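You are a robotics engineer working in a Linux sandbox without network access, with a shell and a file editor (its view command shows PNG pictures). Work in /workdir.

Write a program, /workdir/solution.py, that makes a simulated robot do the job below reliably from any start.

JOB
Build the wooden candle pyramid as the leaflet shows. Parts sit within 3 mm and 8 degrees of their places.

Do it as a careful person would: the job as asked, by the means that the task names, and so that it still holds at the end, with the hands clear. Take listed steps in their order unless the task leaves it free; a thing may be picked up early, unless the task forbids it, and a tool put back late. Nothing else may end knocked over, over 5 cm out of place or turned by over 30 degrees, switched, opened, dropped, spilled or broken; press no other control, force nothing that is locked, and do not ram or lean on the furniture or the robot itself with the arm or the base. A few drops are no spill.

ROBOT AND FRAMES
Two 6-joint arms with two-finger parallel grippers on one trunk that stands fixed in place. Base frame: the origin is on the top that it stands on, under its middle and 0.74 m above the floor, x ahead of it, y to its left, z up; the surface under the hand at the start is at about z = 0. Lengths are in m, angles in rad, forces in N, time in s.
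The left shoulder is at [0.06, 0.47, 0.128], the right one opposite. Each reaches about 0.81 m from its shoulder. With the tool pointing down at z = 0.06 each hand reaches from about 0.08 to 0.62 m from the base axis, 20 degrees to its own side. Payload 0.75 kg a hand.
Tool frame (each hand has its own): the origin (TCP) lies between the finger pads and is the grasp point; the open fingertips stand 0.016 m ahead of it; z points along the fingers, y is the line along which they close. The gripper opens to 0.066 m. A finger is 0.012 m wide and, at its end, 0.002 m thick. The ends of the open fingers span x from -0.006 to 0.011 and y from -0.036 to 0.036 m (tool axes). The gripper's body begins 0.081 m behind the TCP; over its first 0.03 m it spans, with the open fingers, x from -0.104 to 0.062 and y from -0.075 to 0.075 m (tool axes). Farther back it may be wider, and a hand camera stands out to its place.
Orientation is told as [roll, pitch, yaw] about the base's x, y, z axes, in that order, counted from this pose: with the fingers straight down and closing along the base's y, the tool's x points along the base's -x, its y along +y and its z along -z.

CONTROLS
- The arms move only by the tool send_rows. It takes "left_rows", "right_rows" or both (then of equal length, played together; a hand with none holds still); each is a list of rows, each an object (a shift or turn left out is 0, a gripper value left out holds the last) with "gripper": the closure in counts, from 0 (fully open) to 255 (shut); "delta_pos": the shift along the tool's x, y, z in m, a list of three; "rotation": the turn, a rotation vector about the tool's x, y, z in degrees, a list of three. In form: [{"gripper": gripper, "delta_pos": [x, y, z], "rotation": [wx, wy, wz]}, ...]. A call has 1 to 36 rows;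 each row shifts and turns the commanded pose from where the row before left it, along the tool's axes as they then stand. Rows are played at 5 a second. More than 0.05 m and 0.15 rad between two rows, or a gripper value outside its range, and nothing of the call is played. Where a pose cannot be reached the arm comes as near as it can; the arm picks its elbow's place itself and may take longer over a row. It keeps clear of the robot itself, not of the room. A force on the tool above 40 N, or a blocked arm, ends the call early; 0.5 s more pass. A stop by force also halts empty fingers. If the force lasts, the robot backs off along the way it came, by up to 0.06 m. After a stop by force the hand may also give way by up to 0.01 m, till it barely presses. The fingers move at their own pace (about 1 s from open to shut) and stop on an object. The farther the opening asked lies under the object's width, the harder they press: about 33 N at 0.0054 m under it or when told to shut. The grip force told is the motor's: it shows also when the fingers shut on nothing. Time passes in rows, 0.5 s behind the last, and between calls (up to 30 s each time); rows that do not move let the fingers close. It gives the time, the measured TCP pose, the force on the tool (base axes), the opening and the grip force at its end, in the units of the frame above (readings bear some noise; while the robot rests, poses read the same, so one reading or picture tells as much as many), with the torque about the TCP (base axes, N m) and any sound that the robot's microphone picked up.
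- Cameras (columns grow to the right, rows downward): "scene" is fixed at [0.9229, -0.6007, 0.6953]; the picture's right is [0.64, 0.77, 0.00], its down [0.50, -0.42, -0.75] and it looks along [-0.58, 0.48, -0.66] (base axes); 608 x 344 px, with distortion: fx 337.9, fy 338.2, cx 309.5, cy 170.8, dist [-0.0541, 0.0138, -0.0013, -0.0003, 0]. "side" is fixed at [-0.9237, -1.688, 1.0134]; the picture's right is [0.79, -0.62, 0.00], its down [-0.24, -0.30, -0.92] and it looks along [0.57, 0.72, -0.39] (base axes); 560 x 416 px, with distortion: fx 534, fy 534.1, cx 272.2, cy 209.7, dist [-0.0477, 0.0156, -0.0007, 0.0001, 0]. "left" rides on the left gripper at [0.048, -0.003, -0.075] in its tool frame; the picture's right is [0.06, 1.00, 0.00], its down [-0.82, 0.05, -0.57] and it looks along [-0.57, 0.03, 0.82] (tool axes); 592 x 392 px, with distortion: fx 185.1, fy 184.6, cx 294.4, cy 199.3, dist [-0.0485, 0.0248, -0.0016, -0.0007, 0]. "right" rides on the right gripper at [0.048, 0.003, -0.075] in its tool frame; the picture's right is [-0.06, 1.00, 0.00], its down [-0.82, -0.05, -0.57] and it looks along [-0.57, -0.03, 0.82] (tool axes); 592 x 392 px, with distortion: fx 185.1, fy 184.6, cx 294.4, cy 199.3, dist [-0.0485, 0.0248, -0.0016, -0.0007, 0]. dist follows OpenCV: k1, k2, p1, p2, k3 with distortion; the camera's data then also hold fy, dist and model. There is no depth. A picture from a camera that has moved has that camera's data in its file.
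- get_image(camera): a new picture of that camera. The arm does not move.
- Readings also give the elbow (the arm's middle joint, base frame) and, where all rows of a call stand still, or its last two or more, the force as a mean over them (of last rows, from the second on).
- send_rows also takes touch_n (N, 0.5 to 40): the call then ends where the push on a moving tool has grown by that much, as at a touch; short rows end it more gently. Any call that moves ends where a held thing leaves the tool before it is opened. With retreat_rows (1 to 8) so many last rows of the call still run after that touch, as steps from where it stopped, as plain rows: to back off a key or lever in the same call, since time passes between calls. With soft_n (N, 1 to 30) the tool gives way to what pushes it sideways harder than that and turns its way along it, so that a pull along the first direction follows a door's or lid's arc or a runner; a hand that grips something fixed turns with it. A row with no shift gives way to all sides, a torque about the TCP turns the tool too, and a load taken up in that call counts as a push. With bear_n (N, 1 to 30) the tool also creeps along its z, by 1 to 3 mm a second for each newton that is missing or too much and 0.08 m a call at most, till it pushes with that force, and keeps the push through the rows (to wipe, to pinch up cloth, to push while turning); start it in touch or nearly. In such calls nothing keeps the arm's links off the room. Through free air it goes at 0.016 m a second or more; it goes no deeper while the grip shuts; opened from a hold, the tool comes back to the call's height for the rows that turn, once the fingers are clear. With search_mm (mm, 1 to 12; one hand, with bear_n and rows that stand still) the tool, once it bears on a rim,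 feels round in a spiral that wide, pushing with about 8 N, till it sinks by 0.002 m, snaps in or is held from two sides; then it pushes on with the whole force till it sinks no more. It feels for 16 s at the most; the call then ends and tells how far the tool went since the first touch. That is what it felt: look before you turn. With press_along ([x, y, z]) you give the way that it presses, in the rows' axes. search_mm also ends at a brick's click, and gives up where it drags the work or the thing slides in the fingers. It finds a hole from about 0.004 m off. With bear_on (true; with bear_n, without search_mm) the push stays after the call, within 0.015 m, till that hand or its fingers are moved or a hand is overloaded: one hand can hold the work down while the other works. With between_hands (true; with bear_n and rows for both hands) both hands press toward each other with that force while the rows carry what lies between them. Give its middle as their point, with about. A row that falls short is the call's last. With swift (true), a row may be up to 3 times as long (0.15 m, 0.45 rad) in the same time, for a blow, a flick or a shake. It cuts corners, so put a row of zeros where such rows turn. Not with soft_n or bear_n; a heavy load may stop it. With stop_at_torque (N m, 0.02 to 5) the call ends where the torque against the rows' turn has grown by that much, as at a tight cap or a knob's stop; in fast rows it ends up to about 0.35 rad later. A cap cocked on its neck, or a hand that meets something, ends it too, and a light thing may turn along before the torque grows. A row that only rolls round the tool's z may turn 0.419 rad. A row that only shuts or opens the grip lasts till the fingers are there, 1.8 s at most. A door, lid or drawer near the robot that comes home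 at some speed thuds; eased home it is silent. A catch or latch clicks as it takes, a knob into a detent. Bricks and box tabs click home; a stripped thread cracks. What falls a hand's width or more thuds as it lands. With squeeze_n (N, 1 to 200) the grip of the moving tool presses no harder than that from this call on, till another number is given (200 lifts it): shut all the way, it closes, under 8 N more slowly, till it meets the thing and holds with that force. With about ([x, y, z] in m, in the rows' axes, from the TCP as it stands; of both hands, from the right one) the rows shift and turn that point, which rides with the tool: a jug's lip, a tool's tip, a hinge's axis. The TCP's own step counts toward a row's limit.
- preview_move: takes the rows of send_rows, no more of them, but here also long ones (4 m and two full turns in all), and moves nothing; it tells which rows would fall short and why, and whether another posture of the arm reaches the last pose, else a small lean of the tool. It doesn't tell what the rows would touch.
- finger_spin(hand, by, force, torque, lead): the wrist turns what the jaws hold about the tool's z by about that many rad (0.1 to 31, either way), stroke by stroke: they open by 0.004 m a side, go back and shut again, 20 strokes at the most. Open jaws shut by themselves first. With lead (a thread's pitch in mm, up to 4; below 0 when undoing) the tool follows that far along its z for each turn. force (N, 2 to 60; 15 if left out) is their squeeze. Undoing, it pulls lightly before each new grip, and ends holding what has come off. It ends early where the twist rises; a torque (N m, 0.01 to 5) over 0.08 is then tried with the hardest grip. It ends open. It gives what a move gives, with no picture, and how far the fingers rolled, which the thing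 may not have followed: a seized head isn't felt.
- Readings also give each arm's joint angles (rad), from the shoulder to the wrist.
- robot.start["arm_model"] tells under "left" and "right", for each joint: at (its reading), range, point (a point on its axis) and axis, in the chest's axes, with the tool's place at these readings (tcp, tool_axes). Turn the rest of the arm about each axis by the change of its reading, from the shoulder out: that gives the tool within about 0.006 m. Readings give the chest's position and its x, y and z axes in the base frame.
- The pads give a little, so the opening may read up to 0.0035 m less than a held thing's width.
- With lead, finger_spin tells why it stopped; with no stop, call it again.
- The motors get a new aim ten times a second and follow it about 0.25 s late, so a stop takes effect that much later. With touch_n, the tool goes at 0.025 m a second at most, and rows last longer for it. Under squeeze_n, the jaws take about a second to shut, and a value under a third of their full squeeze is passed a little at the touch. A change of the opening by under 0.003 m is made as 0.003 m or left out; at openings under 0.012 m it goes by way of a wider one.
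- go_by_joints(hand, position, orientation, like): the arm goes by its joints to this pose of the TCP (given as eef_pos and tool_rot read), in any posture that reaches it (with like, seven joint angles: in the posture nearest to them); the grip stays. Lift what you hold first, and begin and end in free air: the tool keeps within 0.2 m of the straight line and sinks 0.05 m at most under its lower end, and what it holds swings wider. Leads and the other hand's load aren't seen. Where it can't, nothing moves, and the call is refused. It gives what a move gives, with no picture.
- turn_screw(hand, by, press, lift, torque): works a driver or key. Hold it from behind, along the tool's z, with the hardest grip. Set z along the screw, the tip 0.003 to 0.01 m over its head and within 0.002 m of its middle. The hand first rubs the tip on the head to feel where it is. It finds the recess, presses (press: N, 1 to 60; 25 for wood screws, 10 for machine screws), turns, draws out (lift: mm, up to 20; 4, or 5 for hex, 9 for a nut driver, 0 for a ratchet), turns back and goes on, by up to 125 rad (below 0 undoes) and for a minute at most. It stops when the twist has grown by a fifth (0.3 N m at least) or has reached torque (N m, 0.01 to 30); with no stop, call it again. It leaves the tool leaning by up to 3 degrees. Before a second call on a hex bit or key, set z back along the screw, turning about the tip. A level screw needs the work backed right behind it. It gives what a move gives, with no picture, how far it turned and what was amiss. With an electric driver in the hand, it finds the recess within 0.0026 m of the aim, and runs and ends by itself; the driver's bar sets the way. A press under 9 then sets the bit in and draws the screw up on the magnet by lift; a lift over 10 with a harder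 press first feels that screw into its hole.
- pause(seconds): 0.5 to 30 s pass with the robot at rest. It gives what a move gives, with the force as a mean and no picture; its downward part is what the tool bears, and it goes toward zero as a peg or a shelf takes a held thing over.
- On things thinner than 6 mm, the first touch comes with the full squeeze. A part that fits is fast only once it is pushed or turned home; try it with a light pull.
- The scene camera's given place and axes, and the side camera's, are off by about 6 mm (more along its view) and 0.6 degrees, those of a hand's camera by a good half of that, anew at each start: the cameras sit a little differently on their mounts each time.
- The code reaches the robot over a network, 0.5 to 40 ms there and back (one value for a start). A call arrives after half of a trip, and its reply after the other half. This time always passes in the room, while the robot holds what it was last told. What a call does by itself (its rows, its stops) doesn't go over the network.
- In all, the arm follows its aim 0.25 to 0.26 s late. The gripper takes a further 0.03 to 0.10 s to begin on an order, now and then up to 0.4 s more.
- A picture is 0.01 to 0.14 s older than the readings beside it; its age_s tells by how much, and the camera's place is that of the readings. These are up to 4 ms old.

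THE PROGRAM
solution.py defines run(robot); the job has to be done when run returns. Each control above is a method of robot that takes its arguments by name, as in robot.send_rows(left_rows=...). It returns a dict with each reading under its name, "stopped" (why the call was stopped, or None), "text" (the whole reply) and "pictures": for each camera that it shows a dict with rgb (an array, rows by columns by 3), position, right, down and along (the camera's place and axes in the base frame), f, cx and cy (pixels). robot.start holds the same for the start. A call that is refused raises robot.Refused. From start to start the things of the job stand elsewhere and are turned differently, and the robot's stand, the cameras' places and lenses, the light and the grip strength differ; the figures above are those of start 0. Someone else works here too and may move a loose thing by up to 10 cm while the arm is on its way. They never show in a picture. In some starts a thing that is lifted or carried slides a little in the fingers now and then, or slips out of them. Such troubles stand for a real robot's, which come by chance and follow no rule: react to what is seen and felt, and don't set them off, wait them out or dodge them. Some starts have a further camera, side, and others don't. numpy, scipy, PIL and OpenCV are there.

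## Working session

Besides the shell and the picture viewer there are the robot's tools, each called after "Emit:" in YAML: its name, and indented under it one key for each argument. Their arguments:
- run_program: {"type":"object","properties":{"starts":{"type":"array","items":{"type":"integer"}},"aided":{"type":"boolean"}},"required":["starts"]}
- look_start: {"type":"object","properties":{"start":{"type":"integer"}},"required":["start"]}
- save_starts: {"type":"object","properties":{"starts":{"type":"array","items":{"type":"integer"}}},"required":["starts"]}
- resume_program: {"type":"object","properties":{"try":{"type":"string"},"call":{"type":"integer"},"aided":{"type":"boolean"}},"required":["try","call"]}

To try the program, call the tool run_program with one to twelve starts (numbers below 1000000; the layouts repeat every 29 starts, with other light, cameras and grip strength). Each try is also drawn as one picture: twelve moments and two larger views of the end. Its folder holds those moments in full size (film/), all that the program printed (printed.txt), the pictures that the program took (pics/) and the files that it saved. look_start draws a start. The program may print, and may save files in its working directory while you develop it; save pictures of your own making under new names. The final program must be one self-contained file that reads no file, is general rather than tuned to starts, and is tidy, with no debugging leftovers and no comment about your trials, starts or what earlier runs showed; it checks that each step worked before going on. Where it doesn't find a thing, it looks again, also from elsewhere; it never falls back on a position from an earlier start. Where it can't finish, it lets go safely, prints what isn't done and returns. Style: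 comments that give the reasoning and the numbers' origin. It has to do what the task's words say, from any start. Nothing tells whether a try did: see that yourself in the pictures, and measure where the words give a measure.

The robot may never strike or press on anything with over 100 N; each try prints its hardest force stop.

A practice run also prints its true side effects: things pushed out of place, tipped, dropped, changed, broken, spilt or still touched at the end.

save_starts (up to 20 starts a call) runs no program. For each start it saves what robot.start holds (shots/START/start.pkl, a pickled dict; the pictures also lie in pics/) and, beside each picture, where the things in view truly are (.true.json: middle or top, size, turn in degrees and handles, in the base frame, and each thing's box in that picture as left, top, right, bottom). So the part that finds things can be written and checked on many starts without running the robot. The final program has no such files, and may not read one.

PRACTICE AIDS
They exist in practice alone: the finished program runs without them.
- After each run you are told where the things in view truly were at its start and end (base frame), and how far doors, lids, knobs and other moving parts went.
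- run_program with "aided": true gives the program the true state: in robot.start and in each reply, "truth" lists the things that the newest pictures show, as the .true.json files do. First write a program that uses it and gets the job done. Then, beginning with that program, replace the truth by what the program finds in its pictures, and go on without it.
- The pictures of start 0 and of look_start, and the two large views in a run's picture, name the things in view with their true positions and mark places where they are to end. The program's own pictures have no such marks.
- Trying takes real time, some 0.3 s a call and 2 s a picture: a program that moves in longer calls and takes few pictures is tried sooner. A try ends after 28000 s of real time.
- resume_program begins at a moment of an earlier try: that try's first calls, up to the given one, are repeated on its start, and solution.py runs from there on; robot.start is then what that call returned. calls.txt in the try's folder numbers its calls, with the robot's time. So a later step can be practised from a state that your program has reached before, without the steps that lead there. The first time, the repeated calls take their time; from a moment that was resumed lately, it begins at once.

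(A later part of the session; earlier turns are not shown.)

Emit:
run_program:
  starts: [7,100,101,102,103,104,105,106,107,108]
  aided: true

```text
start 7: the program ran to its end; ended at 1744 s after 981 calls; force stops 0; side effects: none; picture: runs/032_start7/film.png
truly, at the start (base frame, m): pyramid base middle [0.257, 0.036, 0.016], turned -88.0 degrees; wooden pillar middle [0.345, 0.39, 0.069], turned -83.0 degrees; red candle middle [0.286, 0.383, 0.043], turned -83.0 degrees; wooden pillar middle [0.352, 0.33, 0.069], turned -83.0 degrees; red candle middle [0.293, 0.323, 0.043], turned -83.0 degrees; wooden pillar middle [0.359, 0.271, 0.069], turned -83.0 degrees; red candle middle [0.3, 0.264, 0.043], turned -83.0 degrees; pyramid turntable middle [0.176, 0.347, 0.075], turned 112.0 degrees; little fir tree middle [0.457, 0.421, 0.026], turned 72.0 degrees; little snowman middle [0.393, 0.168, 0.026], turned 17.0 degrees; little bell middle [0.2, 0.439, 0.024], turned -169.0 degrees; three-armed yoke middle [0.163, -0.185, 0.007], turned -61.0 degrees; vane hub middle [0.198, -0.37, 0.024], turned 36.0 degrees; wooden vane middle [0.35, -0.125, 0.026], turned 0.0 degrees; wooden vane middle [-0.031, -0.33, 0.011], turned -69.0 degrees; wooden vane middle [0.53, -0.245, 0.011], turned 43.0 degrees
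truly, at the end (base frame, m): pyramid base middle [0.257, 0.036, 0.016], turned -88.0 degrees; wooden pillar middle [0.221, 0.094, 0.079], turned -130.0 degrees; red candle middle [0.296, 0.109, 0.053], turned -118.0 degrees; wooden pillar middle [0.325, 0.038, 0.079], turned -163.0 degrees; red candle middle [0.174, 0.033, 0.053], turned -13.0 degrees; wooden pillar middle [0.225, -0.024, 0.079], turned -132.0 degrees; red candle middle [0.301, -0.035, 0.053], turned -160.0 degrees; pyramid turntable middle [0.257, 0.036, 0.093], turned -159.0 degrees; little fir tree middle [0.238, 0.012, 0.06], turned -179.0 degrees; little snowman middle [0.286, 0.031, 0.06], turned -129.0 degrees; little bell middle [0.246, 0.064, 0.058], turned -89.0 degrees; three-armed yoke middle [0.249, 0.049, 0.131], turned 32.0 degrees; vane hub middle [0.257, 0.036, 0.176], turned -35.0 degrees; wooden vane middle [0.251, -0.025, 0.189], turned -95.0 degrees; wooden vane middle [0.307, 0.0, 0.189], turned -35.0 degrees; wooden vane middle [0.312, 0.061, 0.189], turned 25.0 degrees
real 1561 pics 188 moves 1018 cpu 162 calls 981 MB 394

start 100: the program ran to its end; ended at 2672 s after 1448 calls; force stops 0; side effects: none; picture: runs/032_start100/film.png
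truly, at the start (base frame, m): pyramid base middle [0.291, 0.053, 0.016], turned 0.0 degrees; wooden pillar middle [0.468, 0.386, 0.069], turned -88.0 degrees; red candle middle [0.408, 0.384, 0.043], turned -88.0 degrees; wooden pillar middle [0.471, 0.326, 0.069], turned -88.0 degrees; red candle middle [0.411, 0.324, 0.043], turned -88.0 degrees; wooden pillar middle [0.473, 0.266, 0.069], turned -88.0 degrees; red candle middle [0.413, 0.264, 0.043], turned -88.0 degrees; pyramid turntable middle [0.286, 0.259, 0.075], turned 179.0 degrees; little fir tree middle [0.367, 0.506, 0.026], turned 5.0 degrees; little snowman middle [0.316, 0.337, 0.026], turned 48.0 degrees; little bell middle [0.238, 0.36, 0.024], turned -42.0 degrees; three-armed yoke middle [0.3, -0.175, 0.007], turned -82.0 degrees; vane hub middle [0.163, -0.289, 0.024], turned -109.0 degrees; wooden vane middle [0.34, -0.463, 0.011], turned -99.0 degrees; wooden vane middle [0.45, -0.175, 0.026], turned 0.0 degrees; wooden vane middle [0.49, -0.01, 0.011], turned 92.0 degrees
truly, at the end (base frame, m): pyramid base middle [0.291, 0.053, 0.016], turned 0.0 degrees; wooden pillar middle [0.291, 0.121, 0.079], turned -135.0 degrees; red candle middle [0.408, 0.384, 0.043], turned -88.0 degrees; wooden pillar middle [0.232, 0.019, 0.079], turned -105.0 degrees; red candle middle [0.45, 0.279, 0.015], turned 7.0 degrees; wooden pillar middle [0.35, 0.02, 0.079], turned -105.0 degrees; red candle middle [0.291, -0.03, 0.053], turned -150.0 degrees; pyramid turntable middle [0.291, 0.053, 0.093], turned -158.0 degrees; little fir tree middle [0.272, 0.029, 0.06], turned 127.0 degrees; little snowman middle [0.32, 0.049, 0.06], turned -172.0 degrees; little bell middle [0.279, 0.08, 0.058], turned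 27.0 degrees; three-armed yoke middle [0.3, -0.175, 0.007], turned -82.0 degrees; vane hub middle [0.163, -0.289, 0.024], turned -109.0 degrees; wooden vane middle [0.34, -0.463, 0.011], turned -99.0 degrees; wooden vane middle [0.45, -0.175, 0.026], turned 0.0 degrees; wooden vane middle [0.49, -0.01, 0.011], turned 92.0 degrees
progress")
<run_path>.Trouble: ten goes brought no progress

real 2110 pics 376 moves 1271 cpu 217 calls 1448 MB 417

start 101: the program ran to its end; ended at 1903 s after 1064 calls; force stops 0; side effects: none; picture: runs/032_start101/film.png
truly, at the start (base frame, m): pyramid base middle [0.34, -0.02, 0.016], turned -90.0 degrees; wooden pillar middle [0.377, 0.391, 0.069], turned -88.0 degrees; red candle middle [0.318, 0.389, 0.043], turned -88.0 degrees; wooden pillar middle [0.379, 0.331, 0.069], turned -88.0 degrees; red candle middle [0.319, 0.329, 0.043], turned -88.0 degrees; wooden pillar middle [0.381, 0.271, 0.069], turned -88.0 degrees; red candle middle [0.321, 0.269, 0.043], turned -88.0 degrees; pyramid turntable middle [0.135, 0.311, 0.075], turned 104.0 degrees; little fir tree middle [0.313, 0.211, 0.026], turned -40.0 degrees; little snowman middle [0.191, 0.42, 0.026], turned 176.0 degrees; little bell middle [0.43, 0.114, 0.024], turned -88.0 degrees; three-armed yoke middle [0.196, -0.22, 0.007], turned -171.0 degrees; vane hub middle [0.213, -0.417, 0.024], turned 134.0 degrees; wooden vane middle [0.167, 0.042, 0.011], turned -17.0 degrees; wooden vane middle [0.557, -0.223, 0.011], turned 46.0 degrees; wooden vane middle [0.593, -0.383, 0.011], turned -13.0 degrees
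truly, at the end (base frame, m): pyramid base middle [0.341, -0.019, 0.016], turned -89.0 degrees; wooden pillar middle [0.306, 0.039, 0.079], turned -136.0 degrees; red candle middle [0.382, 0.053, 0.053], turned -119.0 degrees; wooden pillar middle [0.409, -0.018, 0.079], turned -105.0 degrees; red candle middle [0.258, -0.02, 0.053], turned -44.0 degrees; wooden pillar middle [0.307, -0.078, 0.079], turned -135.0 degrees; red candle middle [0.383, -0.09, 0.053], turned -26.0 degrees; pyramid turntable middle [0.341, -0.019, 0.093], turned -150.0 degrees; little fir tree middle [0.371, -0.019, 0.06], turned 142.0 degrees; little snowman middle [0.326, 0.008, 0.06], turned -101.0 degrees; little bell middle [0.325, -0.045, 0.058], turned -106.0 degrees; three-armed yoke middle [0.357, -0.018, 0.131], turned -89.0 degrees; vane hub middle [0.34, -0.019, 0.176], turned 57.0 degrees; wooden vane middle [0.307, -0.07, 0.189], turned -123.0 degrees; wooden vane middle [0.279, -0.016, 0.189], turned 177.0 degrees; wooden vane middle [0.369, -0.073, 0.189], turned -63.0 degrees
real 1692 pics 213 moves 1075 cpu 177 calls 1064 MB 402

start 102: the program ran to its end; ended at 561 s after 280 calls; force stops 0; side effects: cp snowman is still touched; picture: runs/032_start102/film.png
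truly, at the start (base frame, m): pyramid base middle [0.361, 0.079, 0.016], turned -89.0 degrees; wooden pillar middle [0.452, 0.443, 0.069], turned -99.0 degrees; red candle middle [0.392, 0.453, 0.043], turned -99.0 degrees; wooden pillar middle [0.442, 0.384, 0.069], turned -99.0 degrees; red candle middle [0.383, 0.393, 0.043], turned -99.0 degrees; wooden pillar middle [0.433, 0.325, 0.069], turned -99.0 degrees; red candle middle [0.374, 0.334, 0.043], turned -99.0 degrees; pyramid turntable middle [0.091, 0.281, 0.075], turned -177.0 degrees; little fir tree middle [0.197, 0.492, 0.026], turned 175.0 degrees; little snowman middle [0.548, 0.472, 0.026], turned 154.0 degrees; little bell middle [0.238, 0.284, 0.024], turned -99.0 degrees; three-armed yoke middle [0.25, -0.199, 0.007], turned 1.0 degrees; vane hub middle [0.08, -0.22, 0.024], turned 93.0 degrees; wooden vane middle [0.45, -0.075, 0.026], turned 0.0 degrees; wooden vane middle [0.622, -0.366, 0.011], turned -40.0 degrees; wooden vane middle [0.582, -0.183, 0.011], turned -57.0 degrees
truly, at the end (base frame, m): pyramid base middle [0.361, 0.079, 0.016], turned -89.0 degrees; wooden pillar middle [0.452, 0.443, 0.069], turned -99.0 degrees; red candle middle [0.392, 0.453, 0.043], turned -99.0 degrees; wooden pillar middle [0.442, 0.384, 0.069], turned -99.0 degrees; red candle middle [0.383, 0.393, 0.043], turned -99.0 degrees; wooden pillar middle [0.433, 0.325, 0.069], turned -99.0 degrees; red candle middle [0.374, 0.334, 0.043], turned -99.0 degrees; pyramid turntable middle [0.361, 0.079, 0.093], turned -143.0 degrees; little fir tree middle [0.35, 0.051, 0.06], turned 32.0 degrees; little snowman middle [0.549, 0.413, 0.051], turned 95.0 degrees; little bell middle [0.343, 0.103, 0.058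], turned -16.0 degrees; three-armed yoke middle [0.25, -0.199, 0.007], turned 1.0 degrees; vane hub middle [0.08, -0.22, 0.024], turned 93.0 degrees; wooden vane middle [0.45, -0.075, 0.026], turned 0.0 degrees; wooden vane middle [0.622, -0.366, 0.011], turned -40.0 degrees; wooden vane middle [0.582, -0.183, 0.011], turned -57.0 degrees
progress")
<run_path>.Trouble: ten goes brought no progress

real 586 pics 62 moves 251 cpu 105 calls 280 MB 402

start 103: the program ran to its end; ended at 2568 s after 1342 calls; force stops 0; side effects: none; picture: runs/032_start103/film.png
truly, at the start (base frame, m): pyramid base middle [0.239, -0.049, 0.016], turned 171.0 degrees; wooden pillar middle [0.471, 0.272, 0.069], turned -89.0 degrees; red candle middle [0.411, 0.27, 0.043], turned -89.0 degrees; wooden pillar middle [0.472, 0.212, 0.069], turned -89.0 degrees; red candle middle [0.412, 0.21, 0.043], turned -89.0 degrees; wooden pillar middle [0.474, 0.152, 0.069], turned -89.0 degrees; red candle middle [0.414, 0.15, 0.043], turned -89.0 degrees; pyramid turntable middle [0.19, 0.172, 0.075], turned 132.0 degrees; little fir tree middle [0.335, 0.344, 0.026], turned 72.0 degrees; little snowman middle [0.288, 0.142, 0.026], turned -76.0 degrees; little bell middle [0.134, 0.315, 0.024], turned 149.0 degrees; three-armed yoke middle [0.207, -0.286, 0.007], turned 19.0 degrees; vane hub middle [0.643, -0.347, 0.024], turned 99.0 degrees; wooden vane middle [0.265, -0.524, 0.011], turned 153.0 degrees; wooden vane middle [0.445, -0.128, 0.011], turned -118.0 degrees; wooden vane middle [0.523, -0.327, 0.011], turned -52.0 degrees
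truly, at the end (base frame, m): pyramid base middle [0.239, -0.049, 0.016], turned 171.0 degrees; wooden pillar middle [0.303, -0.024, 0.079], turned -159.0 degrees; red candle middle [0.252, 0.033, 0.053], turned -157.0 degrees; wooden pillar middle [0.228, -0.116, 0.079], turned 157.0 degrees; red candle middle [0.162, -0.079, 0.053], turned -68.0 degrees; wooden pillar middle [0.186, -0.007, 0.079], turned -77.0 degrees; red candle middle [0.304, -0.101, 0.053], turned -23.0 degrees; pyramid turntable middle [0.239, -0.049, 0.093], turned 89.0 degrees; little fir tree middle [0.225, -0.023, 0.06], turned -19.0 degrees; little snowman middle [0.224, -0.074, 0.06], turned -84.0 degrees; little bell middle [0.269, -0.05, 0.058], turned -33.0 degrees; three-armed yoke middle [0.253, -0.043, 0.131], turned -69.0 degrees; vane hub middle [0.24, -0.05, 0.176], turned -160.0 degrees; wooden vane middle [0.287, -0.089, 0.189], turned -40.0 degrees; wooden vane middle [0.229, -0.11, 0.189], turned -100.0 degrees; wooden vane middle [0.182, -0.071, 0.189], turned -160.0 degrees
real 2372 pics 255 moves 1477 cpu 358 calls 1342 MB 406

start 104: the program ran to its end; ended at 3045 s after 1110 calls; force stops 0; side effects: none; picture: runs/032_start104/film.png
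truly, at the start (base frame, m): pyramid base middle [0.29, 0.047, 0.016], turned -90.0 degrees; wooden pillar middle [0.456, 0.395, 0.069], turned -81.0 degrees; red candle middle [0.397, 0.386, 0.043], turned -81.0 degrees; wooden pillar middle [0.465, 0.336, 0.069], turned -81.0 degrees; red candle middle [0.406, 0.327, 0.043], turned -81.0 degrees; wooden pillar middle [0.474, 0.277, 0.069], turned -81.0 degrees; red candle middle [0.415, 0.268, 0.043], turned -81.0 degrees; pyramid turntable middle [0.303, 0.219, 0.075], turned 91.0 degrees; little fir tree middle [0.43, 0.151, 0.026], turned 67.0 degrees; little snowman middle [0.261, 0.361, 0.026], turned 93.0 degrees; little bell middle [0.306, 0.505, 0.024], turned -53.0 degrees; three-armed yoke middle [0.303, -0.205, 0.007], turned -85.0 degrees; vane hub middle [0.263, -0.345, 0.024], turned -179.0 degrees; wooden vane middle [0.468, -0.105, 0.026], turned -1.0 degrees; wooden vane middle [0.559, -0.265, 0.011], turned -36.0 degrees; wooden vane middle [0.068, -0.215, 0.011], turned -146.0 degrees
truly, at the end (base frame, m): pyramid base middle [0.29, 0.047, 0.016], turned -90.0 degrees; wooden pillar middle [0.456, 0.395, 0.069], turned -81.0 degrees; red candle middle [0.397, 0.386, 0.043], turned -81.0 degrees; wooden pillar middle [0.465, 0.336, 0.069], turned -81.0 degrees; red candle middle [0.406, 0.327, 0.043], turned -81.0 degrees; wooden pillar middle [0.474, 0.277, 0.069], turned -81.0 degrees; red candle middle [0.415, 0.268, 0.043], turned -81.0 degrees; pyramid turntable middle [0.304, 0.077, 0.094], turned 82.0 degrees; little fir tree middle [0.43, 0.151, 0.026], turned 67.0 degrees; little snowman middle [0.261, 0.361, 0.026], turned 93.0 degrees; little bell middle [0.306, 0.505,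 0.024], turned -53.0 degrees; three-armed yoke middle [0.303, -0.205, 0.007], turned -85.0 degrees; vane hub middle [0.263, -0.345, 0.024], turned -179.0 degrees; wooden vane middle [0.468, -0.105, 0.026], turned -1.0 degrees; wooden vane middle [0.559, -0.265, 0.011], turned -36.0 degrees; wooden vane middle [0.068, -0.215, 0.011], turned -146.0 degrees
progress")
<run_path>.Trouble: ten goes brought no progress

real 3039 pics 321 moves 1196 cpu 1078 calls 1110 MB 462

start 105: the program ran to its end; ended at 2404 s after 1208 calls; force stops 0; side effects: cp vane5 is still touched; picture: runs/032_start105/film.png
truly, at the start (base frame, m): pyramid base middle [0.21, 0.109, 0.016], turned -180.0 degrees; wooden pillar middle [0.386, 0.433, 0.069], turned -103.0 degrees; red candle middle [0.327, 0.447, 0.043], turned -103.0 degrees; wooden pillar middle [0.372, 0.375, 0.069], turned -103.0 degrees; red candle middle [0.314, 0.388, 0.043], turned -103.0 degrees; wooden pillar middle [0.358, 0.316, 0.069], turned -103.0 degrees; red candle middle [0.3, 0.33, 0.043], turned -103.0 degrees; pyramid turntable middle [0.15, 0.326, 0.075], turned 55.0 degrees; little fir tree middle [0.543, 0.407, 0.026], turned 44.0 degrees; little snowman middle [0.225, 0.531, 0.026], turned 87.0 degrees; little bell middle [0.19, 0.417, 0.024], turned 92.0 degrees; three-armed yoke middle [0.242, -0.123, 0.007], turned -91.0 degrees; vane hub middle [0.274, -0.264, 0.024], turned -171.0 degrees; wooden vane middle [0.386, 0.079, 0.011], turned 79.0 degrees; wooden vane middle [0.26, -0.42, 0.011], turned -2.0 degrees; wooden vane middle [0.518, -0.148, 0.011], turned -95.0 degrees
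truly, at the end (base frame, m): pyramid base middle [0.213, 0.112, 0.016], turned 178.0 degrees; wooden pillar middle [0.21, 0.045, 0.079], turned 173.0 degrees; red candle middle [0.283, 0.068, 0.053], turned -122.0 degrees; wooden pillar middle [0.272, 0.144, 0.079], turned -164.0 degrees; red candle middle [0.139, 0.073, 0.053], turned 133.0 degrees; wooden pillar middle [0.155, 0.148, 0.079], turned -158.0 degrees; red candle middle [0.216, 0.195, 0.053], turned -67.0 degrees; pyramid turntable middle [0.212, 0.113, 0.093], turned -33.0 degrees; little fir tree middle [0.196, 0.087, 0.06], turned 177.0 degrees; little snowman middle [0.243, 0.111, 0.06], turned -134.0 degrees; little bell middle [0.199, 0.139, 0.058], turned -123.0 degrees; three-armed yoke middle [0.226, 0.12, 0.131], turned -62.0 degrees; vane hub middle [0.213, 0.113, 0.182], turned 97.0 degrees; wooden vane middle [0.386, 0.079, 0.011], turned 79.0 degrees; wooden vane middle [0.156, 0.32, 0.011], turned 176.0 degrees; wooden vane middle [0.518, -0.148, 0.011], turned -95.0 degrees
progress")
<run_path>.Trouble: ten goes brought no progress

real 2476 pics 247 moves 1504 cpu 431 calls 1208 MB 398

start 106: the program ran to its end; ended at 3019 s after 1298 calls; force stops 4, the hardest at 53 N; side effects: none; picture: runs/032_start106/film.png
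truly, at the start (base frame, m): pyramid base middle [0.24, 0.08, 0.016], turned -90.0 degrees; wooden pillar middle [0.382, 0.414, 0.069], turned -98.0 degrees; red candle middle [0.322, 0.422, 0.043], turned -98.0 degrees; wooden pillar middle [0.373, 0.355, 0.069], turned -98.0 degrees; red candle middle [0.314, 0.363, 0.043], turned -98.0 degrees; wooden pillar middle [0.365, 0.295, 0.069], turned -98.0 degrees; red candle middle [0.306, 0.304, 0.043], turned -98.0 degrees; pyramid turntable middle [0.036, 0.211, 0.075], turned 0.0 degrees; little fir tree middle [0.073, 0.108, 0.026], turned -129.0 degrees; little snowman middle [0.227, 0.403, 0.026], turned -117.0 degrees; little bell middle [0.445, 0.5, 0.024], turned 40.0 degrees; three-armed yoke middle [0.159, -0.139, 0.007], turned -32.0 degrees; vane hub middle [0.215, -0.281, 0.024], turned 90.0 degrees; wooden vane middle [0.325, -0.099, 0.027], turned -178.0 degrees; wooden vane middle [0.05, -0.31, 0.011], turned -36.0 degrees; wooden vane middle [0.348, -0.155, 0.026], turned 1.0 degrees
truly, at the end (base frame, m): pyramid base middle [0.24, 0.08, 0.016], turned -90.0 degrees; wooden pillar middle [0.206, 0.139, 0.079], turned -92.0 degrees; red candle middle [0.282, 0.152, 0.053], turned -119.0 degrees; wooden pillar middle [0.206, 0.021, 0.079], turned -165.0 degrees; red candle middle [0.282, 0.008, 0.053], turned -135.0 degrees; wooden pillar middle [0.308, 0.08, 0.079], turned -134.0 degrees; red candle middle [0.157, 0.08, 0.053], turned -30.0 degrees; pyramid turntable middle [0.24, 0.08, 0.093], turned -21.0 degrees; little fir tree middle [0.221, 0.103, 0.06], turned -16.0 degrees; little snowman middle [0.23, 0.052, 0.06], turned 57.0 degrees; little bell middle [0.27, 0.085, 0.058],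 turned -24.0 degrees; three-armed yoke middle [0.255, 0.081, 0.131], turned -90.0 degrees; vane hub middle [0.255, -0.352, 0.024], turned -64.0 degrees; wooden vane middle [0.325, -0.1, 0.027], turned -178.0 degrees; wooden vane middle [0.05, -0.31, 0.011], turned -36.0 degrees; wooden vane middle [0.117, -0.162, 0.011], turned -61.0 degrees
progress")
<run_path>.Trouble: ten goes brought no progress

real 2993 pics 271 moves 1550 cpu 802 calls 1298 MB 407

start 107: the program ran to its end; ended at 2317 s after 1247 calls; force stops 0; side effects: none; picture: runs/032_start107/film.png
truly, at the start (base frame, m): pyramid base middle [0.34, -0.02, 0.016], turned -90.0 degrees; wooden pillar middle [0.47, 0.327, 0.069], turned -91.0 degrees; red candle middle [0.41, 0.328, 0.043], turned -91.0 degrees; wooden pillar middle [0.469, 0.267, 0.069], turned -91.0 degrees; red candle middle [0.409, 0.268, 0.043], turned -91.0 degrees; wooden pillar middle [0.468, 0.207, 0.069], turned -91.0 degrees; red candle middle [0.408, 0.208, 0.043], turned -91.0 degrees; pyramid turntable middle [0.204, 0.219, 0.075], turned -102.0 degrees; little fir tree middle [0.205, -0.149, 0.026], turned 98.0 degrees; little snowman middle [0.42, 0.125, 0.026], turned 17.0 degrees; little bell middle [0.331, 0.398, 0.024], turned -140.0 degrees; three-armed yoke middle [0.3, -0.218, 0.007], turned -90.0 degrees; vane hub middle [0.169, -0.355, 0.024], turned 51.0 degrees; wooden vane middle [0.631, -0.209, 0.011], turned 88.0 degrees; wooden vane middle [0.468, -0.209, 0.011], turned -96.0 degrees; wooden vane middle [0.449, -0.274, 0.026], turned -1.0 degrees
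truly, at the end (base frame, m): pyramid base middle [0.34, -0.02, 0.016], turned -90.0 degrees; wooden pillar middle [0.408, -0.02, 0.079], turned -105.0 degrees; red candle middle [0.257, -0.02, 0.053], turned -120.0 degrees; wooden pillar middle [0.306, 0.039, 0.079], turned 95.0 degrees; red candle middle [0.382, 0.052, 0.053], turned 48.0 degrees; wooden pillar middle [0.306, -0.079, 0.079], turned -135.0 degrees; red candle middle [0.382, -0.092, 0.053], turned -47.0 degrees; pyramid turntable middle [0.34, -0.02, 0.093], turned -139.0 degrees; little fir tree middle [0.321, 0.002, 0.06], turned 125.0 degrees; little snowman middle [0.331, -0.049, 0.06], turned 86.0 degrees; little bell middle [0.369, -0.014, 0.058], turned 50.0 degrees; three-armed yoke middle [0.355, -0.02, 0.131], turned -90.0 degrees; vane hub middle [0.34, -0.02, 0.176], turned 39.0 degrees; wooden vane middle [0.397, -0.043, 0.189], turned -21.0 degrees; wooden vane middle [0.332, 0.04, 0.189], turned 99.0 degrees; wooden vane middle [0.35, -0.081, 0.189], turned -81.0 degrees
real 2073 pics 244 moves 1303 cpu 264 calls 1247 MB 404

start 108: the program ran to its end; ended at 3300 s after 1521 calls; force stops 0; side effects: none; picture: runs/032_start108/film.png
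truly, at the start (base frame, m): pyramid base middle [0.275, 0.023, 0.016], turned -88.0 degrees; wooden pillar middle [0.414, 0.388, 0.069], turned -108.0 degrees; red candle middle [0.357, 0.407, 0.043], turned -108.0 degrees; wooden pillar middle [0.395, 0.331, 0.069], turned -108.0 degrees; red candle middle [0.338, 0.35, 0.043], turned -108.0 degrees; wooden pillar middle [0.377, 0.274, 0.069], turned -108.0 degrees; red candle middle [0.32, 0.293, 0.043], turned -108.0 degrees; pyramid turntable middle [0.217, 0.272, 0.075], turned 78.0 degrees; little fir tree middle [0.26, 0.165, 0.026], turned -164.0 degrees; little snowman middle [0.477, 0.337, 0.026], turned -34.0 degrees; little bell middle [0.242, 0.411, 0.024], turned 41.0 degrees; three-armed yoke middle [0.082, -0.291, 0.007], turned 10.0 degrees; vane hub middle [0.243, -0.441, 0.024], turned 165.0 degrees; wooden vane middle [0.4, -0.125, 0.026], turned 0.0 degrees; wooden vane middle [0.4, -0.175, 0.026], turned 0.0 degrees; wooden vane middle [0.531, -0.246, 0.011], turned 67.0 degrees
truly, at the end (base frame, m): pyramid base middle [0.276, 0.023, 0.016], turned -88.0 degrees; wooden pillar middle [0.351, 0.193, 0.008], turned -88.0 degrees; red candle middle [0.319, -0.048, 0.053], turned 153.0 degrees; wooden pillar middle [0.344, 0.025, 0.079], turned 152.0 degrees; red candle middle [0.193, 0.02, 0.053], turned -90.0 degrees; wooden pillar middle [0.239, 0.079, 0.079], turned -132.0 degrees; red candle middle [0.315, 0.096, 0.053], turned 165.0 degrees; pyramid turntable middle [0.276, 0.022, 0.093], turned 81.0 degrees; little fir tree middle [0.257, -0.002, 0.06], turned -15.0 degrees; little snowman middle [0.306, 0.017, 0.06], turned -43.0 degrees; little bell middle [0.155, 0.268,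 0.01], turned 25.0 degrees; three-armed yoke middle [0.269, 0.008, 0.124], turned 153.0 degrees; vane hub middle [0.275, 0.021, 0.176], turned 95.0 degrees; wooden vane middle [0.27, 0.082, 0.19], turned 95.0 degrees; wooden vane middle [0.325, 0.057, 0.19], turned 36.0 degrees; wooden vane middle [0.225, -0.014, 0.189], turned -145.0 degrees
progress")
<run_path>.Trouble: ten goes brought no progress

real 3155 pics 302 moves 1856 cpu 649 calls 1521 MB 418
```

```bash
cd /workdir && ./rep 032 1600
```

```text
start100 S82 ..3.. treL @177:DROP tree [181 tree LOST] <found tree 0 [0.382 0.526 0.015]> treL(75) ..6.. canL @453:DROP candle [457 candle LOST] [569 candle is not to be found] [680 candle is not to be found] [791 candle is not to be found] [902 candle is not to be found] [1012 candle is not to be found] [1122 candle is not to be found] [1232 candle is not to be found] [1338 candle is not to be found] [1448 candle is not to be found] CRASH
start101 S83 ..7.. pilL canL>(85) ..6.. vanR @671:DROP vane [675 vane LOST] <found vane 0 [0.462 -0.293 0.014]> vanR>(96) ..5.. staL BUILT
start102 S82 turL @96:DROP turntable [100 turntable LOST] <found turntable 0 [0.181 0.168 0.000]> ..3.. snoL @210:DROP snowman {211 SOUND 8, -0.4788, 0.4017]} [214 snowman LOST] <found snowman 0 [0.572 0.420 0.015]> belL(72) snoLv [280 there is no place to put snowman down]v [280 there is no place to put snowman down]v [280 there is no place to put snowman down]v [280 there is no place to put snowman down]v [280 there is no place to put snowman down]v [280 there is no place to put snowman down]v [280 there is no place to put snowman down]v [280 there is no place to put snowman down]v [280 there is no place to put snowman down]v [280 there is no place to put snowman down] CRASH
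start103 S83 turL @99:DROP turntable [103 turntable LOST] <found turntable 0 [0.196 0.137 0.000]> turL snoR @171:DROP snowman {172 SOUND 1179, -0.239, 0.32]} [175 snowman LOST] <found snowman 0 [0.324 0.140 0.014]> snoL>(97) ..3.. pilL @348:DROP pillar [352 pillar LOST] @374:CLOSER pillar <found pillar 0 [0.487 0.161 0.000]> pilL [376 pillar LOST] <found pillar 0 [0.491 0.167 -0.001]> pilL(99) pilL pilL [477 pillar LOST] <found pillar 0 [0.476 0.147 -0.000]> ..5.. yokR [664 yoke LOST] <found yoke 0 [0.260 -0.240 0.000]> yokR(73) ..3.. vanR @829:DROP vane {830 SOUND 179, -0.445, 0.427]} [833 vane LOST] <found vane 0 [0.457 -0.353 0.028]> vanR>(93) vanR> vanR @983:DROP vane [987 vane LOST] <found vane 0 [0.545 -0.370 0.014]> vanR>(94) vanL> @1120:TURN60r vanR>(75) staL @1229:DROP star {1230 SOUND 619, -0.494, 0.4068]} [1233 star LOST] <found star 0 [0.230 0.083 0.006]> staLv staL>(130) BUILT
start104 S82 turL {98 STOPPED stopped in row 9 (left hand): the held thing left the tool; } [100 turntable LOST] @175:CLOSER turntable [218 turntable is not to be found] @239:CLOSER turntable [336 turntable is not to be found] [442 turntable is not to be found] [552 turntable is not to be found] @574:CLOSER turntable [671 turntable is not to be found] [778 turntable is not to be found] @892:CLOSER turntable [892 turntable is not to be found] [1000 turntable is not to be found] [1110 turntable is not to be found] CRASH
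start105 S82 turL [84 turntable LOST] <found turntable 0 [0.208 0.348 -0.000]> ..3.. snoL @196:DROP snowman {197 SOUND [-0.065, -0.474, 0.407]} [200 snowman LOST] <found snowman 0 [0.266 0.493 0.013]> snoL>(94) ..9.. hubR @629:DROP hub [633 hub LOST] <found hub 0 [0.193 -0.175 0.049]> hubR(73) vanR [759 vane won't go in] [823 vane won't go in] [835 right hand is held up]v vanR> [939 vane won't go in] [949 hub LOST] [1007 hub LOST]v vanL [1042 fingers missed vane] vanR> [1126 hub LOST]v vanL [1154 vane LOST] vanR> [1208 hub LOST] CRASH
start106 S82 turL [88 turntable LOST] <found turntable 0 [0.133 0.207 -0.000]> turL snoL @158:DROP snowman {159 SOUND , -0.4792, 0.4068]} [162 snowman LOST] <found snowman 0 [0.228 0.462 0.013]> snoL(89) ..3.. pilL @324:DROP pillar [328 pillar LOST] <found pillar 0 [0.425 0.378 0.009]> pilL(72) pilL @395:DROP pillar [399 pillar LOST] <found pillar 0 [0.334 0.108 0.001]> pilL(75) pilL canL @513:DROP candle {514 SOUND , -0.4799, 0.4071]} [517 candle LOST] <found candle 0 [0.437 0.389 0.009]> canL(74) canL @586:DROP candle [590 candle LOST] <found candle 0 [0.261 0.253 0.000]> canL(72) canLv canL yokL @718:DROP yoke {719 SOUND , -0.4808, 0.4058]} [722 yoke LOST] <found yoke 0 [0.208 -0.073 0.002]> yokR(90) hubR @807:DROP hub [811 hub LOST] @885:CLOSER hub <found hub 2 [0.262 -0.363 0.048]> hubR {893 STOPPED stopped in row 5 (right hand): the force on the tool passed } {896 STOPPED stopped in row 3 (right hand): the held thing left the tool;} [898 right arm was stopped] hubR [903 hub LOST] hubR [930 right hand is held up] hubR [944 fingers missed hub] hubR [947 hub LOST] vanR [986 hub LOST](198) @1009:CLOSER hub @1036:CLOSER hub [1048 hub is not to be found] @1123:CLOSER hub [1123 hub is not to be found] @1145:CLOSER hub @1165:CLOSER hub <found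 hub 1 [0.270 -0.359 0.048]>v hubR {1185 STOPPED stopped in row 4 (right hand): the force on the tool passed } [1189 right arm was stopped] hubR {1199 STOPPED stopped in row 4 (right hand): the force on the tool passed } [1203 right arm was stopped] hubR [1216 fingers missed hub] hubR [1219 hub LOST] @1240:CLOSER hub <found hub 0 [0.247 -0.345 0.0
start107 S83 ..6.. pilL @309:DROP pillar [313 pillar LOST] <found pillar 0 [0.499 0.211 0.012]> pilL(74) pilL canL @422:DROP candle [426 candle LOST] <found candle 0 [0.361 0.209 0.000]> canLv canLv canR(124) ..3.. yokR @628:DROP yoke {629 SOUND -0.4369, 0.4311]} [632 yoke LOST] <found yoke 0 [0.284 -0.113 0.015]> yokR(93) hubR @723:DROP hub [727 hub LOST] <found hub 0 [0.146 -0.323 0.031]> hubR(78) ..4.. vanR vanRv @1001:DROP vane {1002 SOUND , -0.421, 0.3059]} [1005 vane LOST] <found vane 0 [0.596 -0.256 0.005]> vanR>(95) vanR> @1113:TURN60r(96) staL BUILT
start108 S83 ..3.. treR @178:DROP tree [182 tree LOST] <found tree 0 [0.234 0.149 0.015]> treL(74) belL @253:DROP bell [257 bell LOST] pilL @287:DROP pillar [291 pillar LOST] ..7.. hubR [582 hub LOST] vanR [620 hub LOST] @634:CLOSER hub @646:CLOSER hub @661:CLOSER hub @676:CLOSER hub [676 hub is not to be found] @696:CLOSER hub @738:CLOSER hub <found hub 2 [0.299 -0.385 0.000]>v hubR vanR(215) ..5.. vanR [1088 vane LOST] vanL [1105 no way to vane] vanR> [1125 yoke LOST]>(105) [1200 pillar LOST] @1221:CLOSER pillar @1244:CLOSER pillar <found pillar 2 [0.443 0.342 0.008]> pilLv pilLv pilLv pilL [1348 bell LOST] <found bell 2 [0.255 0.324 0.011]> belLv belLv belLv belLv belLv CRASH
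start7 S83 ..19.. staL BUILT
```

```bash
cd /workdir && cat src/00_head.py src/10_shape.py src/12_parts.py
```

```text
"""Builds the wooden candle pyramid with two soft arms and their hand cameras."""
import functools
import itertools
import os

for _pool in ("OPENBLAS_NUM_THREADS", "OMP_NUM_THREADS"):
    os.environ.setdefault(_pool, "1")  # the matrices here are small; threads only cost time

import cv2
import numpy as np
from scipy.spatial import ConvexHull, cKDTree
from scipy.spatial.transform import Rotation

cv2.setNumThreads(1)
MM = 1e-3
DEG = np.pi / 180
UP = np.array([0.0, 0.0, 1.0])


class Trouble(Exception):
    """A step did not work out; the message says which."""


class Lost(Trouble):
    """A thing has been moved or has slipped from the fingers."""

    def __init__(self, body):
        super().__init__(f"the {body.kind} is not where it was")
        self.body = body


# ---------------------------------------------------------------------------- poses (4 x 4)

def pose(p=(0, 0, 0), R=np.eye(3)):
    p, R = np.asarray(p, float), np.asarray(R, float)
    T = np.zeros(np.broadcast_shapes(p.shape[:-1], R.shape[:-2]) + (4, 4))
    T[..., :3, :3], T[..., :3, 3], T[..., 3, 3] = R, p, 1
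    return T


def shift(x=0.0, y=0.0, z=0.0):
    return pose(np.stack(np.broadcast_arrays(x, y, z), -1))


def turn(axis, angle):
    """Turn about the x, y or z axis (0, 1, 2); the angle may be an array."""
    T = pose(np.zeros(np.shape(angle) + (3,)))
    i, j = (axis + 1) % 3, (axis + 2) % 3
    T[..., i, i] = T[..., j, j] = np.cos(angle)
    T[..., j, i] = np.sin(angle)
    T[..., i, j] = -T[..., j, i]
    return T


def inv(T):
    R = np.swapaxes(T[..., :3, :3], -1, -2)
    return pose(-(R @ T[..., :3, 3:])[..., 0], R)


def apply(T, P):
    return P @ np.swapaxes(T[..., :3, :3], -1, -2) + (T[:3, 3] if T.ndim == 2 else T[..., None, :3, 3])


def unit(v):
    return v / np.maximum(np.linalg.norm(v, axis=-1, keepdims=True), 1e-12)


def motion(d):
    """The pose for six numbers: a shift and a rotation vector."""
    d = np.asarray(d, float)
    return pose(d[..., :3], Rotation.from_rotvec(d[..., 3:]).as_matrix())


def change(A, B):
    """The six numbers that lead from pose A to pose B, in A's axes."""
    D = inv(A) @ B
    return np.concatenate([D[..., :3, 3], Rotation.from_matrix(D[..., :3, :3]).as_rotvec()], -1)


def heading(T):
    return np.arctan2(T[1, 0], T[0, 0])


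def lean(T):
    """Angle between a pose's z axis and the vertical."""
    return np.arccos(np.clip(T[..., 2, 2], -1, 1))


# ---------------------------------------------------------------------------- solids

class Shape:
    """A solid given in mm: lathes (centre, profile of (radius, height) from bottom to top), convex hulls
    (their corners) and marks (outlines of holes in level faces). It knows its edges, what it hides from an
    eye, and how far points are from it."""

    STEP = 2.5   # mm between edge points
    CELL = 0.5   # mm, grid of the lathes' distance tables
    PAD = 30.0   # mm by which these tables reach beyond the lathe

    def __init__(self, lathes=(), hulls=(), marks=()):
        self.rows, self.cones, self.flanks = [], [], []
        self.tables, self.planes, self.pieces = [], [], []  # pieces: points all over each convex piece
        for centre, profile in lathes:
            self.add_lathe(centre, np.array(profile, float))
        first = len(self.rows)
        for corners in hulls:
            self.add_hull(np.array(corners, float))
        for k, line in enumerate(self.rows[first:], first):  # an edge is none where another piece covers one of its faces
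            at, step = line[:, :3], 0.4 * (line[:, 6:9] - line[:, 9:12])
            self.rows[k] = line[(self.distance((at + step) * MM) > 0) & (self.distance((at - step) * MM) > 0)]
        for outline in marks:
            for a, b in zip(np.array(outline, float), np.roll(outline, 1, 0)):
                self.add_line(a, b, UP, UP, mark=True)
        rows = np.vstack(self.rows)
        self.points, self.tangents, self.normal1, self.normal2 = rows[:, :3] * MM, rows[:, 3:6], rows[:, 6:9], rows[:, 9:12]
        self.crease = ((self.normal1 * self.normal2).sum(1) < 0.72) | (rows[:, 12] > 0)  # over 44 degrees shows
        self.cones = np.reshape(self.cones, (-1, 6)) * MM
        self.flanks = np.reshape(self.flanks, (-1, 7)) * [MM, MM, MM, MM, 1, 1, 1]
        self.middle = (self.points.min(0) + self.points.max(0)) / 2
        self.radius = np.linalg.norm(self.points - self.middle, axis=1).max() + 2 * MM
        self.surface = np.vstack([self.points, *self.pieces])
        self.corners = np.array(np.meshgrid(*zip(self.surface.min(0), self.surface.max(0)))).reshape(3, -1).T
        self.skin = thinned(self.surface, 5 * MM)

    def add_line(self, a, b, normal1, normal2, mark=False):
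        n = max(1, round(np.linalg.norm(b - a) / self.STEP))
        along = (np.arange(n)[:, None] + 0.5) / n
        self.rows.append(np.c_[a + along * (b - a), np.tile(np.r_[unit(b - a), normal1, normal2, mark], (n, 1))])

    def add_lathe(self, centre, profile):
        sides = np.diff(profile, axis=0)
        normals = np.vstack([[0, 1], unit(sides[:, ::-1] * [1, -1]), [0, 1]])
        for i, (r, z) in enumerate(profile):
            if r > 0.3:
                n = int(np.clip(2 * np.pi * r / self.STEP, 16, 110))
                angle = (np.arange(n) + 0.5 * (i % 2)) * 2 * np.pi / n
                c, s, one = np.cos(angle), np.sin(angle), np.ones(n)
                faces = [np.c_[m[0] * c, m[0] * s, m[1] * one] for m in normals[i:i + 2]]
                self.rows.append(np.c_[centre[0] + r * c, centre[1] + r * s, z * one, -s, c, 0 * c, faces[0], faces[1], 0 * c])
        for start, side, normal in zip(profile, sides, normals[1:]):
            self.cones.append([*centre, *start, *(start + side)])
            n = max(1, round(np.linalg.norm(side) / self.STEP)) if normal[0] > 0.05 else 0
            rings = np.linspace(start, start + side, 2 + int(np.linalg.norm(side) / 3))
            self.pieces.append(np.vstack([level(centre + circle(r, 3 + int(2 * r)), z) for r, z in rings]) * MM)
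            self.flanks += [[*centre, *(start + (k + 0.5) / n * side), *normal, way] for k in range(n) for way in (-1, 1)]
        low = profile[:, 1].min() - self.PAD
        cells = np.round((np.vstack([[0, profile[0, 1]], profile, [0, profile[-1, 1]]]) - [0, low]) / self.CELL).astype(np.int32)
        free = np.ones(cells.max(0)[::-1] + int(self.PAD / self.CELL), np.uint8)
        cv2.fillPoly(free, [cells], 0)
        self.tables.append((np.r_[centre, low] * MM, cv2.distanceTransform(free, cv2.DIST_L2, 5) * self.CELL * MM))

    def add_hull(self, corners):
        hull = ConvexHull(corners)
        n = 1 + min(30, int(np.ptp(corners, axis=0).max() / 3))
        shares = np.array([(i, j, n - i - j) for i in range(n + 1) for j in range(n + 1 - i)]) / n
        self.pieces.append(thinned(np.vstack([corners, *(shares @ corners[hull.simplices])]) * MM, 2 * MM))
        planes = np.array([p for i, p in enumerate(hull.equations) if not np.isclose(hull.equations[:i], p, atol=2e-3).all(1).any()])
        self.planes.append(planes * [1, 1, 1, MM])
        on = np.abs(corners @ planes[:, :3].T + planes[:, 3]) < 0.02
        for i in range(len(corners)):
            for j in range(i):
                shared = planes[on[i] & on[j], :3]
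                if len(shared) > 1:
                    self.add_line(corners[i], corners[j], shared[0], shared[1])

    def edges(self, eye):
        """Edge points that face the eye: places, directions, outward normals, and which are outlines."""
        sight = eye - self.points
        front1, front2 = (sight * self.normal1).sum(1) > 0, (sight * self.normal2).sum(1) > 0
        outline = front1 != front2
        shown = outline | (self.crease & front1)
        x, y, r, z, nr, nz, way = self.flanks.T  # a lathe's flank shows where the sight line grazes it
        graze = (nr * r - nz * (eye[2] - z)) / (nr * np.hypot(eye[0] - x, eye[1] - y) + 1e-12)
        angle = np.arctan2(eye[1] - y, eye[0] - x) + way * np.arccos(np.clip(graze, -1, 1))
        c, s, keep = np.cos(angle), np.sin(angle), np.abs(graze) < 1
        return (np.vstack([self.points[shown], np.c_[x + r * c, y + r * s, z][keep]]),
                np.vstack([self.tangents[shown], np.c_[-nz * c, -nz * s, nr][keep]]),
                np.vstack([unit(self.normal1 + self.normal2)[shown], np.c_[nr * c, nr * s, nz][keep]]),
                np.r_[outline[shown], np.ones(keep.sum(), bool)])

    def hides(self, eye, points):
        """Which points lie behind the solid (by over 0.8 mm, so that its own edges still show)."""
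        hidden = np.zeros(len(points), bool)
        far = np.linalg.norm(points - eye, axis=1)
        rays, middle = (points - eye) / far[:, None], self.middle - eye
        along = rays @ middle
        near = (middle @ middle - along ** 2 < self.radius ** 2) & (along - self.radius < far)
        if not near.any():
            return hidden
        rays, far = rays[near], far[near, None] - 0.8 * MM
        hit = np.zeros(len(rays), bool)
        dx, dy, dz = rays.T[:, :, None]
        with np.errstate(all="ignore"):
            level = self.cones[:, 3] == self.cones[:, 5]
            x, y, r0, z0, r1, z1 = self.cones[level].T
            t = (z0 - eye[2]) / dz
            r = np.hypot(eye[0] - x + t * dx, eye[1] - y + t * dy)
            hit |= ((t > 0) & (t < far) & ((r - r0) * (r - r1) < 0)).any(1)
            x, y, r0, z0, r1, z1 = self.cones[~level].T
            ox, oy, slope = eye[0] - x, eye[1] - y, (r1 - r0) / (z1 - z0)
            r = r0 + slope * (eye[2] - z0)
            a, b = dx * dx + dy * dy - (slope * dz) ** 2, ox * dx + oy * dy - r * slope * dz
            root = np.sqrt(b * b - a * (ox * ox + oy * oy - r * r))
            for t in ((-b - root) / a, (-b + root) / a):
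                z = eye[2] + t * dz
                hit |= ((t > 0) & (t < far) & ((z - z0) * (z - z1) < 0)).any(1)
            for planes in self.planes:
                rate = rays @ planes[:, :3].T
                t = -(planes[:, :3] @ eye + planes[:, 3] + 0.02 * MM) / rate
                enter, leave = np.where(rate < 0, t, 0).max(1), np.where(rate >= 0, t, 9).min(1)
                hit |= (enter < leave) & (enter < far[:, 0])
        hidden[near] = hit
        return hidden

    def distance(self, points):
        """Distance from the solid: zero or less inside, and never more than the true one."""
        best = np.full(len(points), np.inf)
        for origin, table in self.tables:
            p = (points - origin) / (self.CELL * MM)
            cell = np.stack([p[:, 2], np.hypot(p[:, 0], p[:, 1])])
            inside = np.clip(np.round(cell), 0, np.array(table.shape)[:, None] - 1).astype(int)
            beyond = np.hypot(*(cell - inside)) * self.CELL * MM
            best = np.minimum(best, np.hypot(table[inside[0], inside[1]], beyond))
        for planes in self.planes:
            best = np.minimum(best, (points @ planes[:, :3].T + planes[:, 3]).max(1))
        return best


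def thinned(points, spacing):
    """The first point in each cell of a grid."""
    return points[np.unique(np.floor(points / spacing), axis=0, return_index=True)[1]]


def circle(radius, count, first=0.0):
    angles = first + np.arange(count) * 2 * np.pi / count
    return np.c_[radius * np.cos(angles), radius * np.sin(angles)]


def prism(outline, z0, z1):
    return np.array([(x, y, z) for z in (z0, z1) for x, y in outline], float)


def rectangle(x0, x1, y0, y1):
    return [(x0, y0), (x1, y0), (x1, y1), (x0, y1)]


def level(outline, z):
    return np.array([(x, y, z) for x, y in outline], float)


def tube(outer, inner, bottom, top):
    return [(outer, bottom), (outer, top), (inner, top), (inner, bottom + 0.1), (0, bottom + 0.1)]


def solid(*profile):
    """A lathe about the origin, closed at both ends."""
    return (0, 0), [(0, profile[0][1]), *profile, (0, profile[-1][1])]


# Sizes in mm, measured by fitting these solids to close pictures. Each part stands on z = 0.
SOCKETS, CUPS, RINGS = circle(68, 3), circle(83, 3, np.pi / 3), circle(30, 3)
BLADE = [(23.9, -7), (73.8, -19.9), (84.7, -12), (84.7, 12), (73.8, 19.9), (23.9, 7)]
PITCH = shift(z=8.1) @ turn(0, 28.5 * DEG)  # the blade's plane in its vane
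RAY = np.array([(x, y, z) for y in (-3.3, 3.3) for x, z in ((0, 0), (4.4, 6.07), (0, 16.8), (-4.4, 6.07))])
SHAPES = {
    "base": Shape([solid((101, 0), (103, 5), (103, 12.3), (100, 18.1)), ((0, 0), [(2.5, 18.1), (2.5, 25.6), (0, 25.6)])]
                  + [(c, tube(12.9, 8.05, 18.1, 31)) for c in SOCKETS]
                  + [(c, [(16, 18.1), (16, 19)] + tube(10.15, 7.05, 19, 30)) for c in CUPS]),
    "turntable": Shape([solid((46, 10), (46, 16.2)), solid((4.05, 16.2), (4.05, 150)), solid((12, 0), (12, 10))]
                       + [(c, tube(12.4, 9.1, 16.2, 22)) for c in RINGS]),
    "tree": Shape([solid((8.2, 0), (8.2, 9), (11.7, 9.6), (11.9, 18.1), (9.6, 22.9), (10.05, 30.2), (8.2, 32.8), (0.6, 52))]),
    "snowman": Shape([solid((8.5, 0), (8.5, 8.2), (7.2, 10), (11.6, 16.1), (11.6, 24.4), (7.1, 30.6), (8.5, 34.2),
                            (8.8, 43.6), (8.9, 44.1), (5.3, 44.1), (5.3, 52))]),
    "bell": Shape([solid((8, 0), (8, 8), (11.7, 9.9), (12.1, 12.5), (9.5, 19.3), (9.4, 33.6), (7.1, 39.3), (2.9, 41.7),
                         (4, 45.6), (2, 48))]),
    "pillar": Shape([solid((7.85, 0), (7.85, 21), (6.2, 24), (7.9, 29), (6.5, 34), (7.9, 46), (7.9, 86), (6.3, 92), (7.9, 98),
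                           (7.9, 108), (3.9, 108), (3.9, 122))]),
    "candle": Shape([solid((6.7, 0), (6.7, 63.2), (3.5, 68), (1.5, 70))]),
    "yoke": Shape([solid((21, 0), (21, 14))],
                  [apply(turn(2, k * 120 * DEG), prism(rectangle(10, 81.1, -10.9, 10.9), 2.2, 11.8)) for k in range(3)],
                  [level(circle(4.9, 16), 14)] + [level(c + circle(4.75, 16), 11.8) for c in SOCKETS]),
    "hub": Shape([solid((9, 0), (9, 16), (31, 16), (31, 38)), ((0, 0), tube(8, 4.1, 38, 48))], (),
                 [apply(turn(2, k * 60 * DEG), level(rectangle(15.9, 26.15, -2.6, 2.6), 38)) for k in range(6)]),
    # A vane's origin lies on its peg's axis, in the underside of its bar; x leads out along the blade.
    "vane": Shape(hulls=[np.vstack([prism(rectangle(-5, 5, -2.4, 2.4), -16, 0), level(rectangle(-3.7, 3.7, -1.3, 1.3), -18)]),
                         prism(rectangle(-5, 33.7, -3.85, 3.85), 0, 14), apply(PITCH, prism(BLADE, -1.3, 1.3))]),
    "star": Shape([solid((3.7, 0), (3.7, 23))], [apply(shift(z=30.4) @ turn(1, k * 72 * DEG), RAY) for k in range(5)]),
    "holder": Shape([solid((22, 0), (22, 4.3)), ((0, 0), tube(9.7, 4.3, 4.3, 13.2))]),
    "rail": Shape((), [prism(rectangle(-12, 36, -141, 141), 8, 26), prism(rectangle(-14, 36, -141, 141), 0, 8)],
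                  [level(rectangle(-5.5, 5.5, y - 3.3, y + 3.3), 26) for y in range(-125, 126, 50)]),
    "leaflet": Shape(hulls=[[(x, y, z) for y in (-210, 210) for x, z in ((0, 0), (3, 0), (144, 265.5), (147, 265.5))],
                            prism(rectangle(3, 200, -210, 210), 0, 3)]),
    "rack": Shape([((x, y), tube(12.75, 8.7, 8, 17.8)) for x in (-30, 30) for y in (-60, 0, 60)],
                  [prism(rectangle(-51.7, 51.7, -84.7, 84.7), 0, 8)]),
}
COLOURS = dict(base="brown", hub="brown", turntable="pale", vane="birch", pillar="pale", rack="wood", rail="wood", holder="wood",
               yoke="red", candle="red", bell="yellow", star="yellow", tree="green", snowman="grey", leaflet="white", tips="black")
FIGURES = ["bell", "tree", "snowman"]  # counter-clockwise from above, as the leaflet has them
# Directions in a part that can point up when it has fallen (faces of its convex hull under its centre of mass).
FALLEN = dict(vane=[(0, 0.22, -0.97), (0, 0.71, -0.71), (-0.19, -0.68, 0.71)], tree=[(0.97, 0, -0.25)], snowman=[(1, 0, -0.1)],
              bell=[(1, 0, -0.12)], pillar=[(1, 0, 0)], candle=[(1, 0, 0)], star=[(0, 1, 0)], yoke=[],
              hub=[(0.6, 0, 0.8), (1, 0, 0), (0.4, 0, -0.9)], turntable=[(0.28, 0, 0.96), (0.95, 0, -0.3)])

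# The hand, in the fingers' frame. A finger's y counts from the plane of its pad: TIP is the outline that
# its own camera sees, FINGER holds all of it.
TIP = np.array([(8.2, 0, 17.5), (-1.25, 0, 17.5), (18.4, 6, -31.6), (-26.2, 6.8, -56), (18.4, 21, -31.6), (-26.2, 29, -56)])
FINGER = np.array([(8.6, -0.4, 18), (-1.7, -0.4, 18), (8.6, 2.6, 18), (-1.7, 2.6, 18), (19, 5.5, -31), (-27, 6, -56),
                   (19, 22, -31), (-27, 30, -56), (23, 5, -83), (-21, 5, -83), (23, 43, -83), (-21, 43, -83), (22, 42, -46), (-21, 42, -46)])
SHAPES["tips"] = Shape(hulls=[(TIP + [0, 33, 0]) * [1, s, 1] for s in (-1, 1)])
FINGERS = [(s, Shape(hulls=[FINGER * [1, s, 1]])) for s in (-1, 1)]
PALM = Shape([solid((42, -235), (42, -111))],
             [prism(rectangle(-35, 35, -75, 75), -111, -81), prism(rectangle(-104, 0, -24, 24), -135, -81),
              prism(rectangle(0, 62, -20, 20), -110, -78)])
LINK = Shape([solid((40, -30), (40, 330))])  # an upper arm or a forearm, along z
FOOT = Shape([solid((105, 0), (105, 15), (80, 20), (80, 160))], [prism(rectangle(-215, 0, -60, 60), 0, 60)])
MAST = Shape([solid((50, 0), (50, 60), (30, 80), (30, 600))])
FIXTURES = [(FOOT, shift(0.06, 0.47)), (FOOT, shift(0.06, -0.47)), (MAST, shift(-0.04) @ turn(1, -0.15))]
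# The robot refuses to take a hand this near to its feet and its mast; preview_move shows the outlines.
KEEP_OUT = {FOOT: Shape([solid((105, 0), (105, 15), (85, 20), (85, 290))], [prism(rectangle(-215, 94, -94, 94), 0, 125)]),
            MAST: Shape([solid((86, 0), (86, 80), (68, 110), (68, 600))])}
BARRIERS = [(KEEP_OUT[shape], T) for shape, T in FIXTURES]


class Body:
    """A thing with its own pose: on the table, on a parent that it moves with, or in the fingers of a holder."""

    def __init__(self, kind, own, parent=None):
        self.kind, self.shape = kind, SHAPES[kind]
        self.own, self.parent, self.holder = own, parent, None
        self.seated = False
        self.excused = False  # it was missed at a glance and yet found in place: glances don't show it well

    @property
    def place(self):
        return self.holder.hand() @ self.own if self.holder else self.parent.place @ self.own if self.parent else self.own

    @property
    def chain(self):
        """The body and all that carry it."""
        return [self] + (self.parent.chain if self.parent else [])

    @property
    def spins(self):
        """Whether it can turn freely on its parent."""
        return self.kind in ("turntable", "hub", "star") and self.parent is not None

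    def attach(self, parent=None, holder=None):
        """Change what carries the body; it stays where it is."""
        place = self.place
        if self.holder:
            self.holder.held = None
        if holder:
            holder.held = self
        self.own, self.parent, self.holder = np.eye(4), parent, holder
        self.own = inv(self.place) @ place
```

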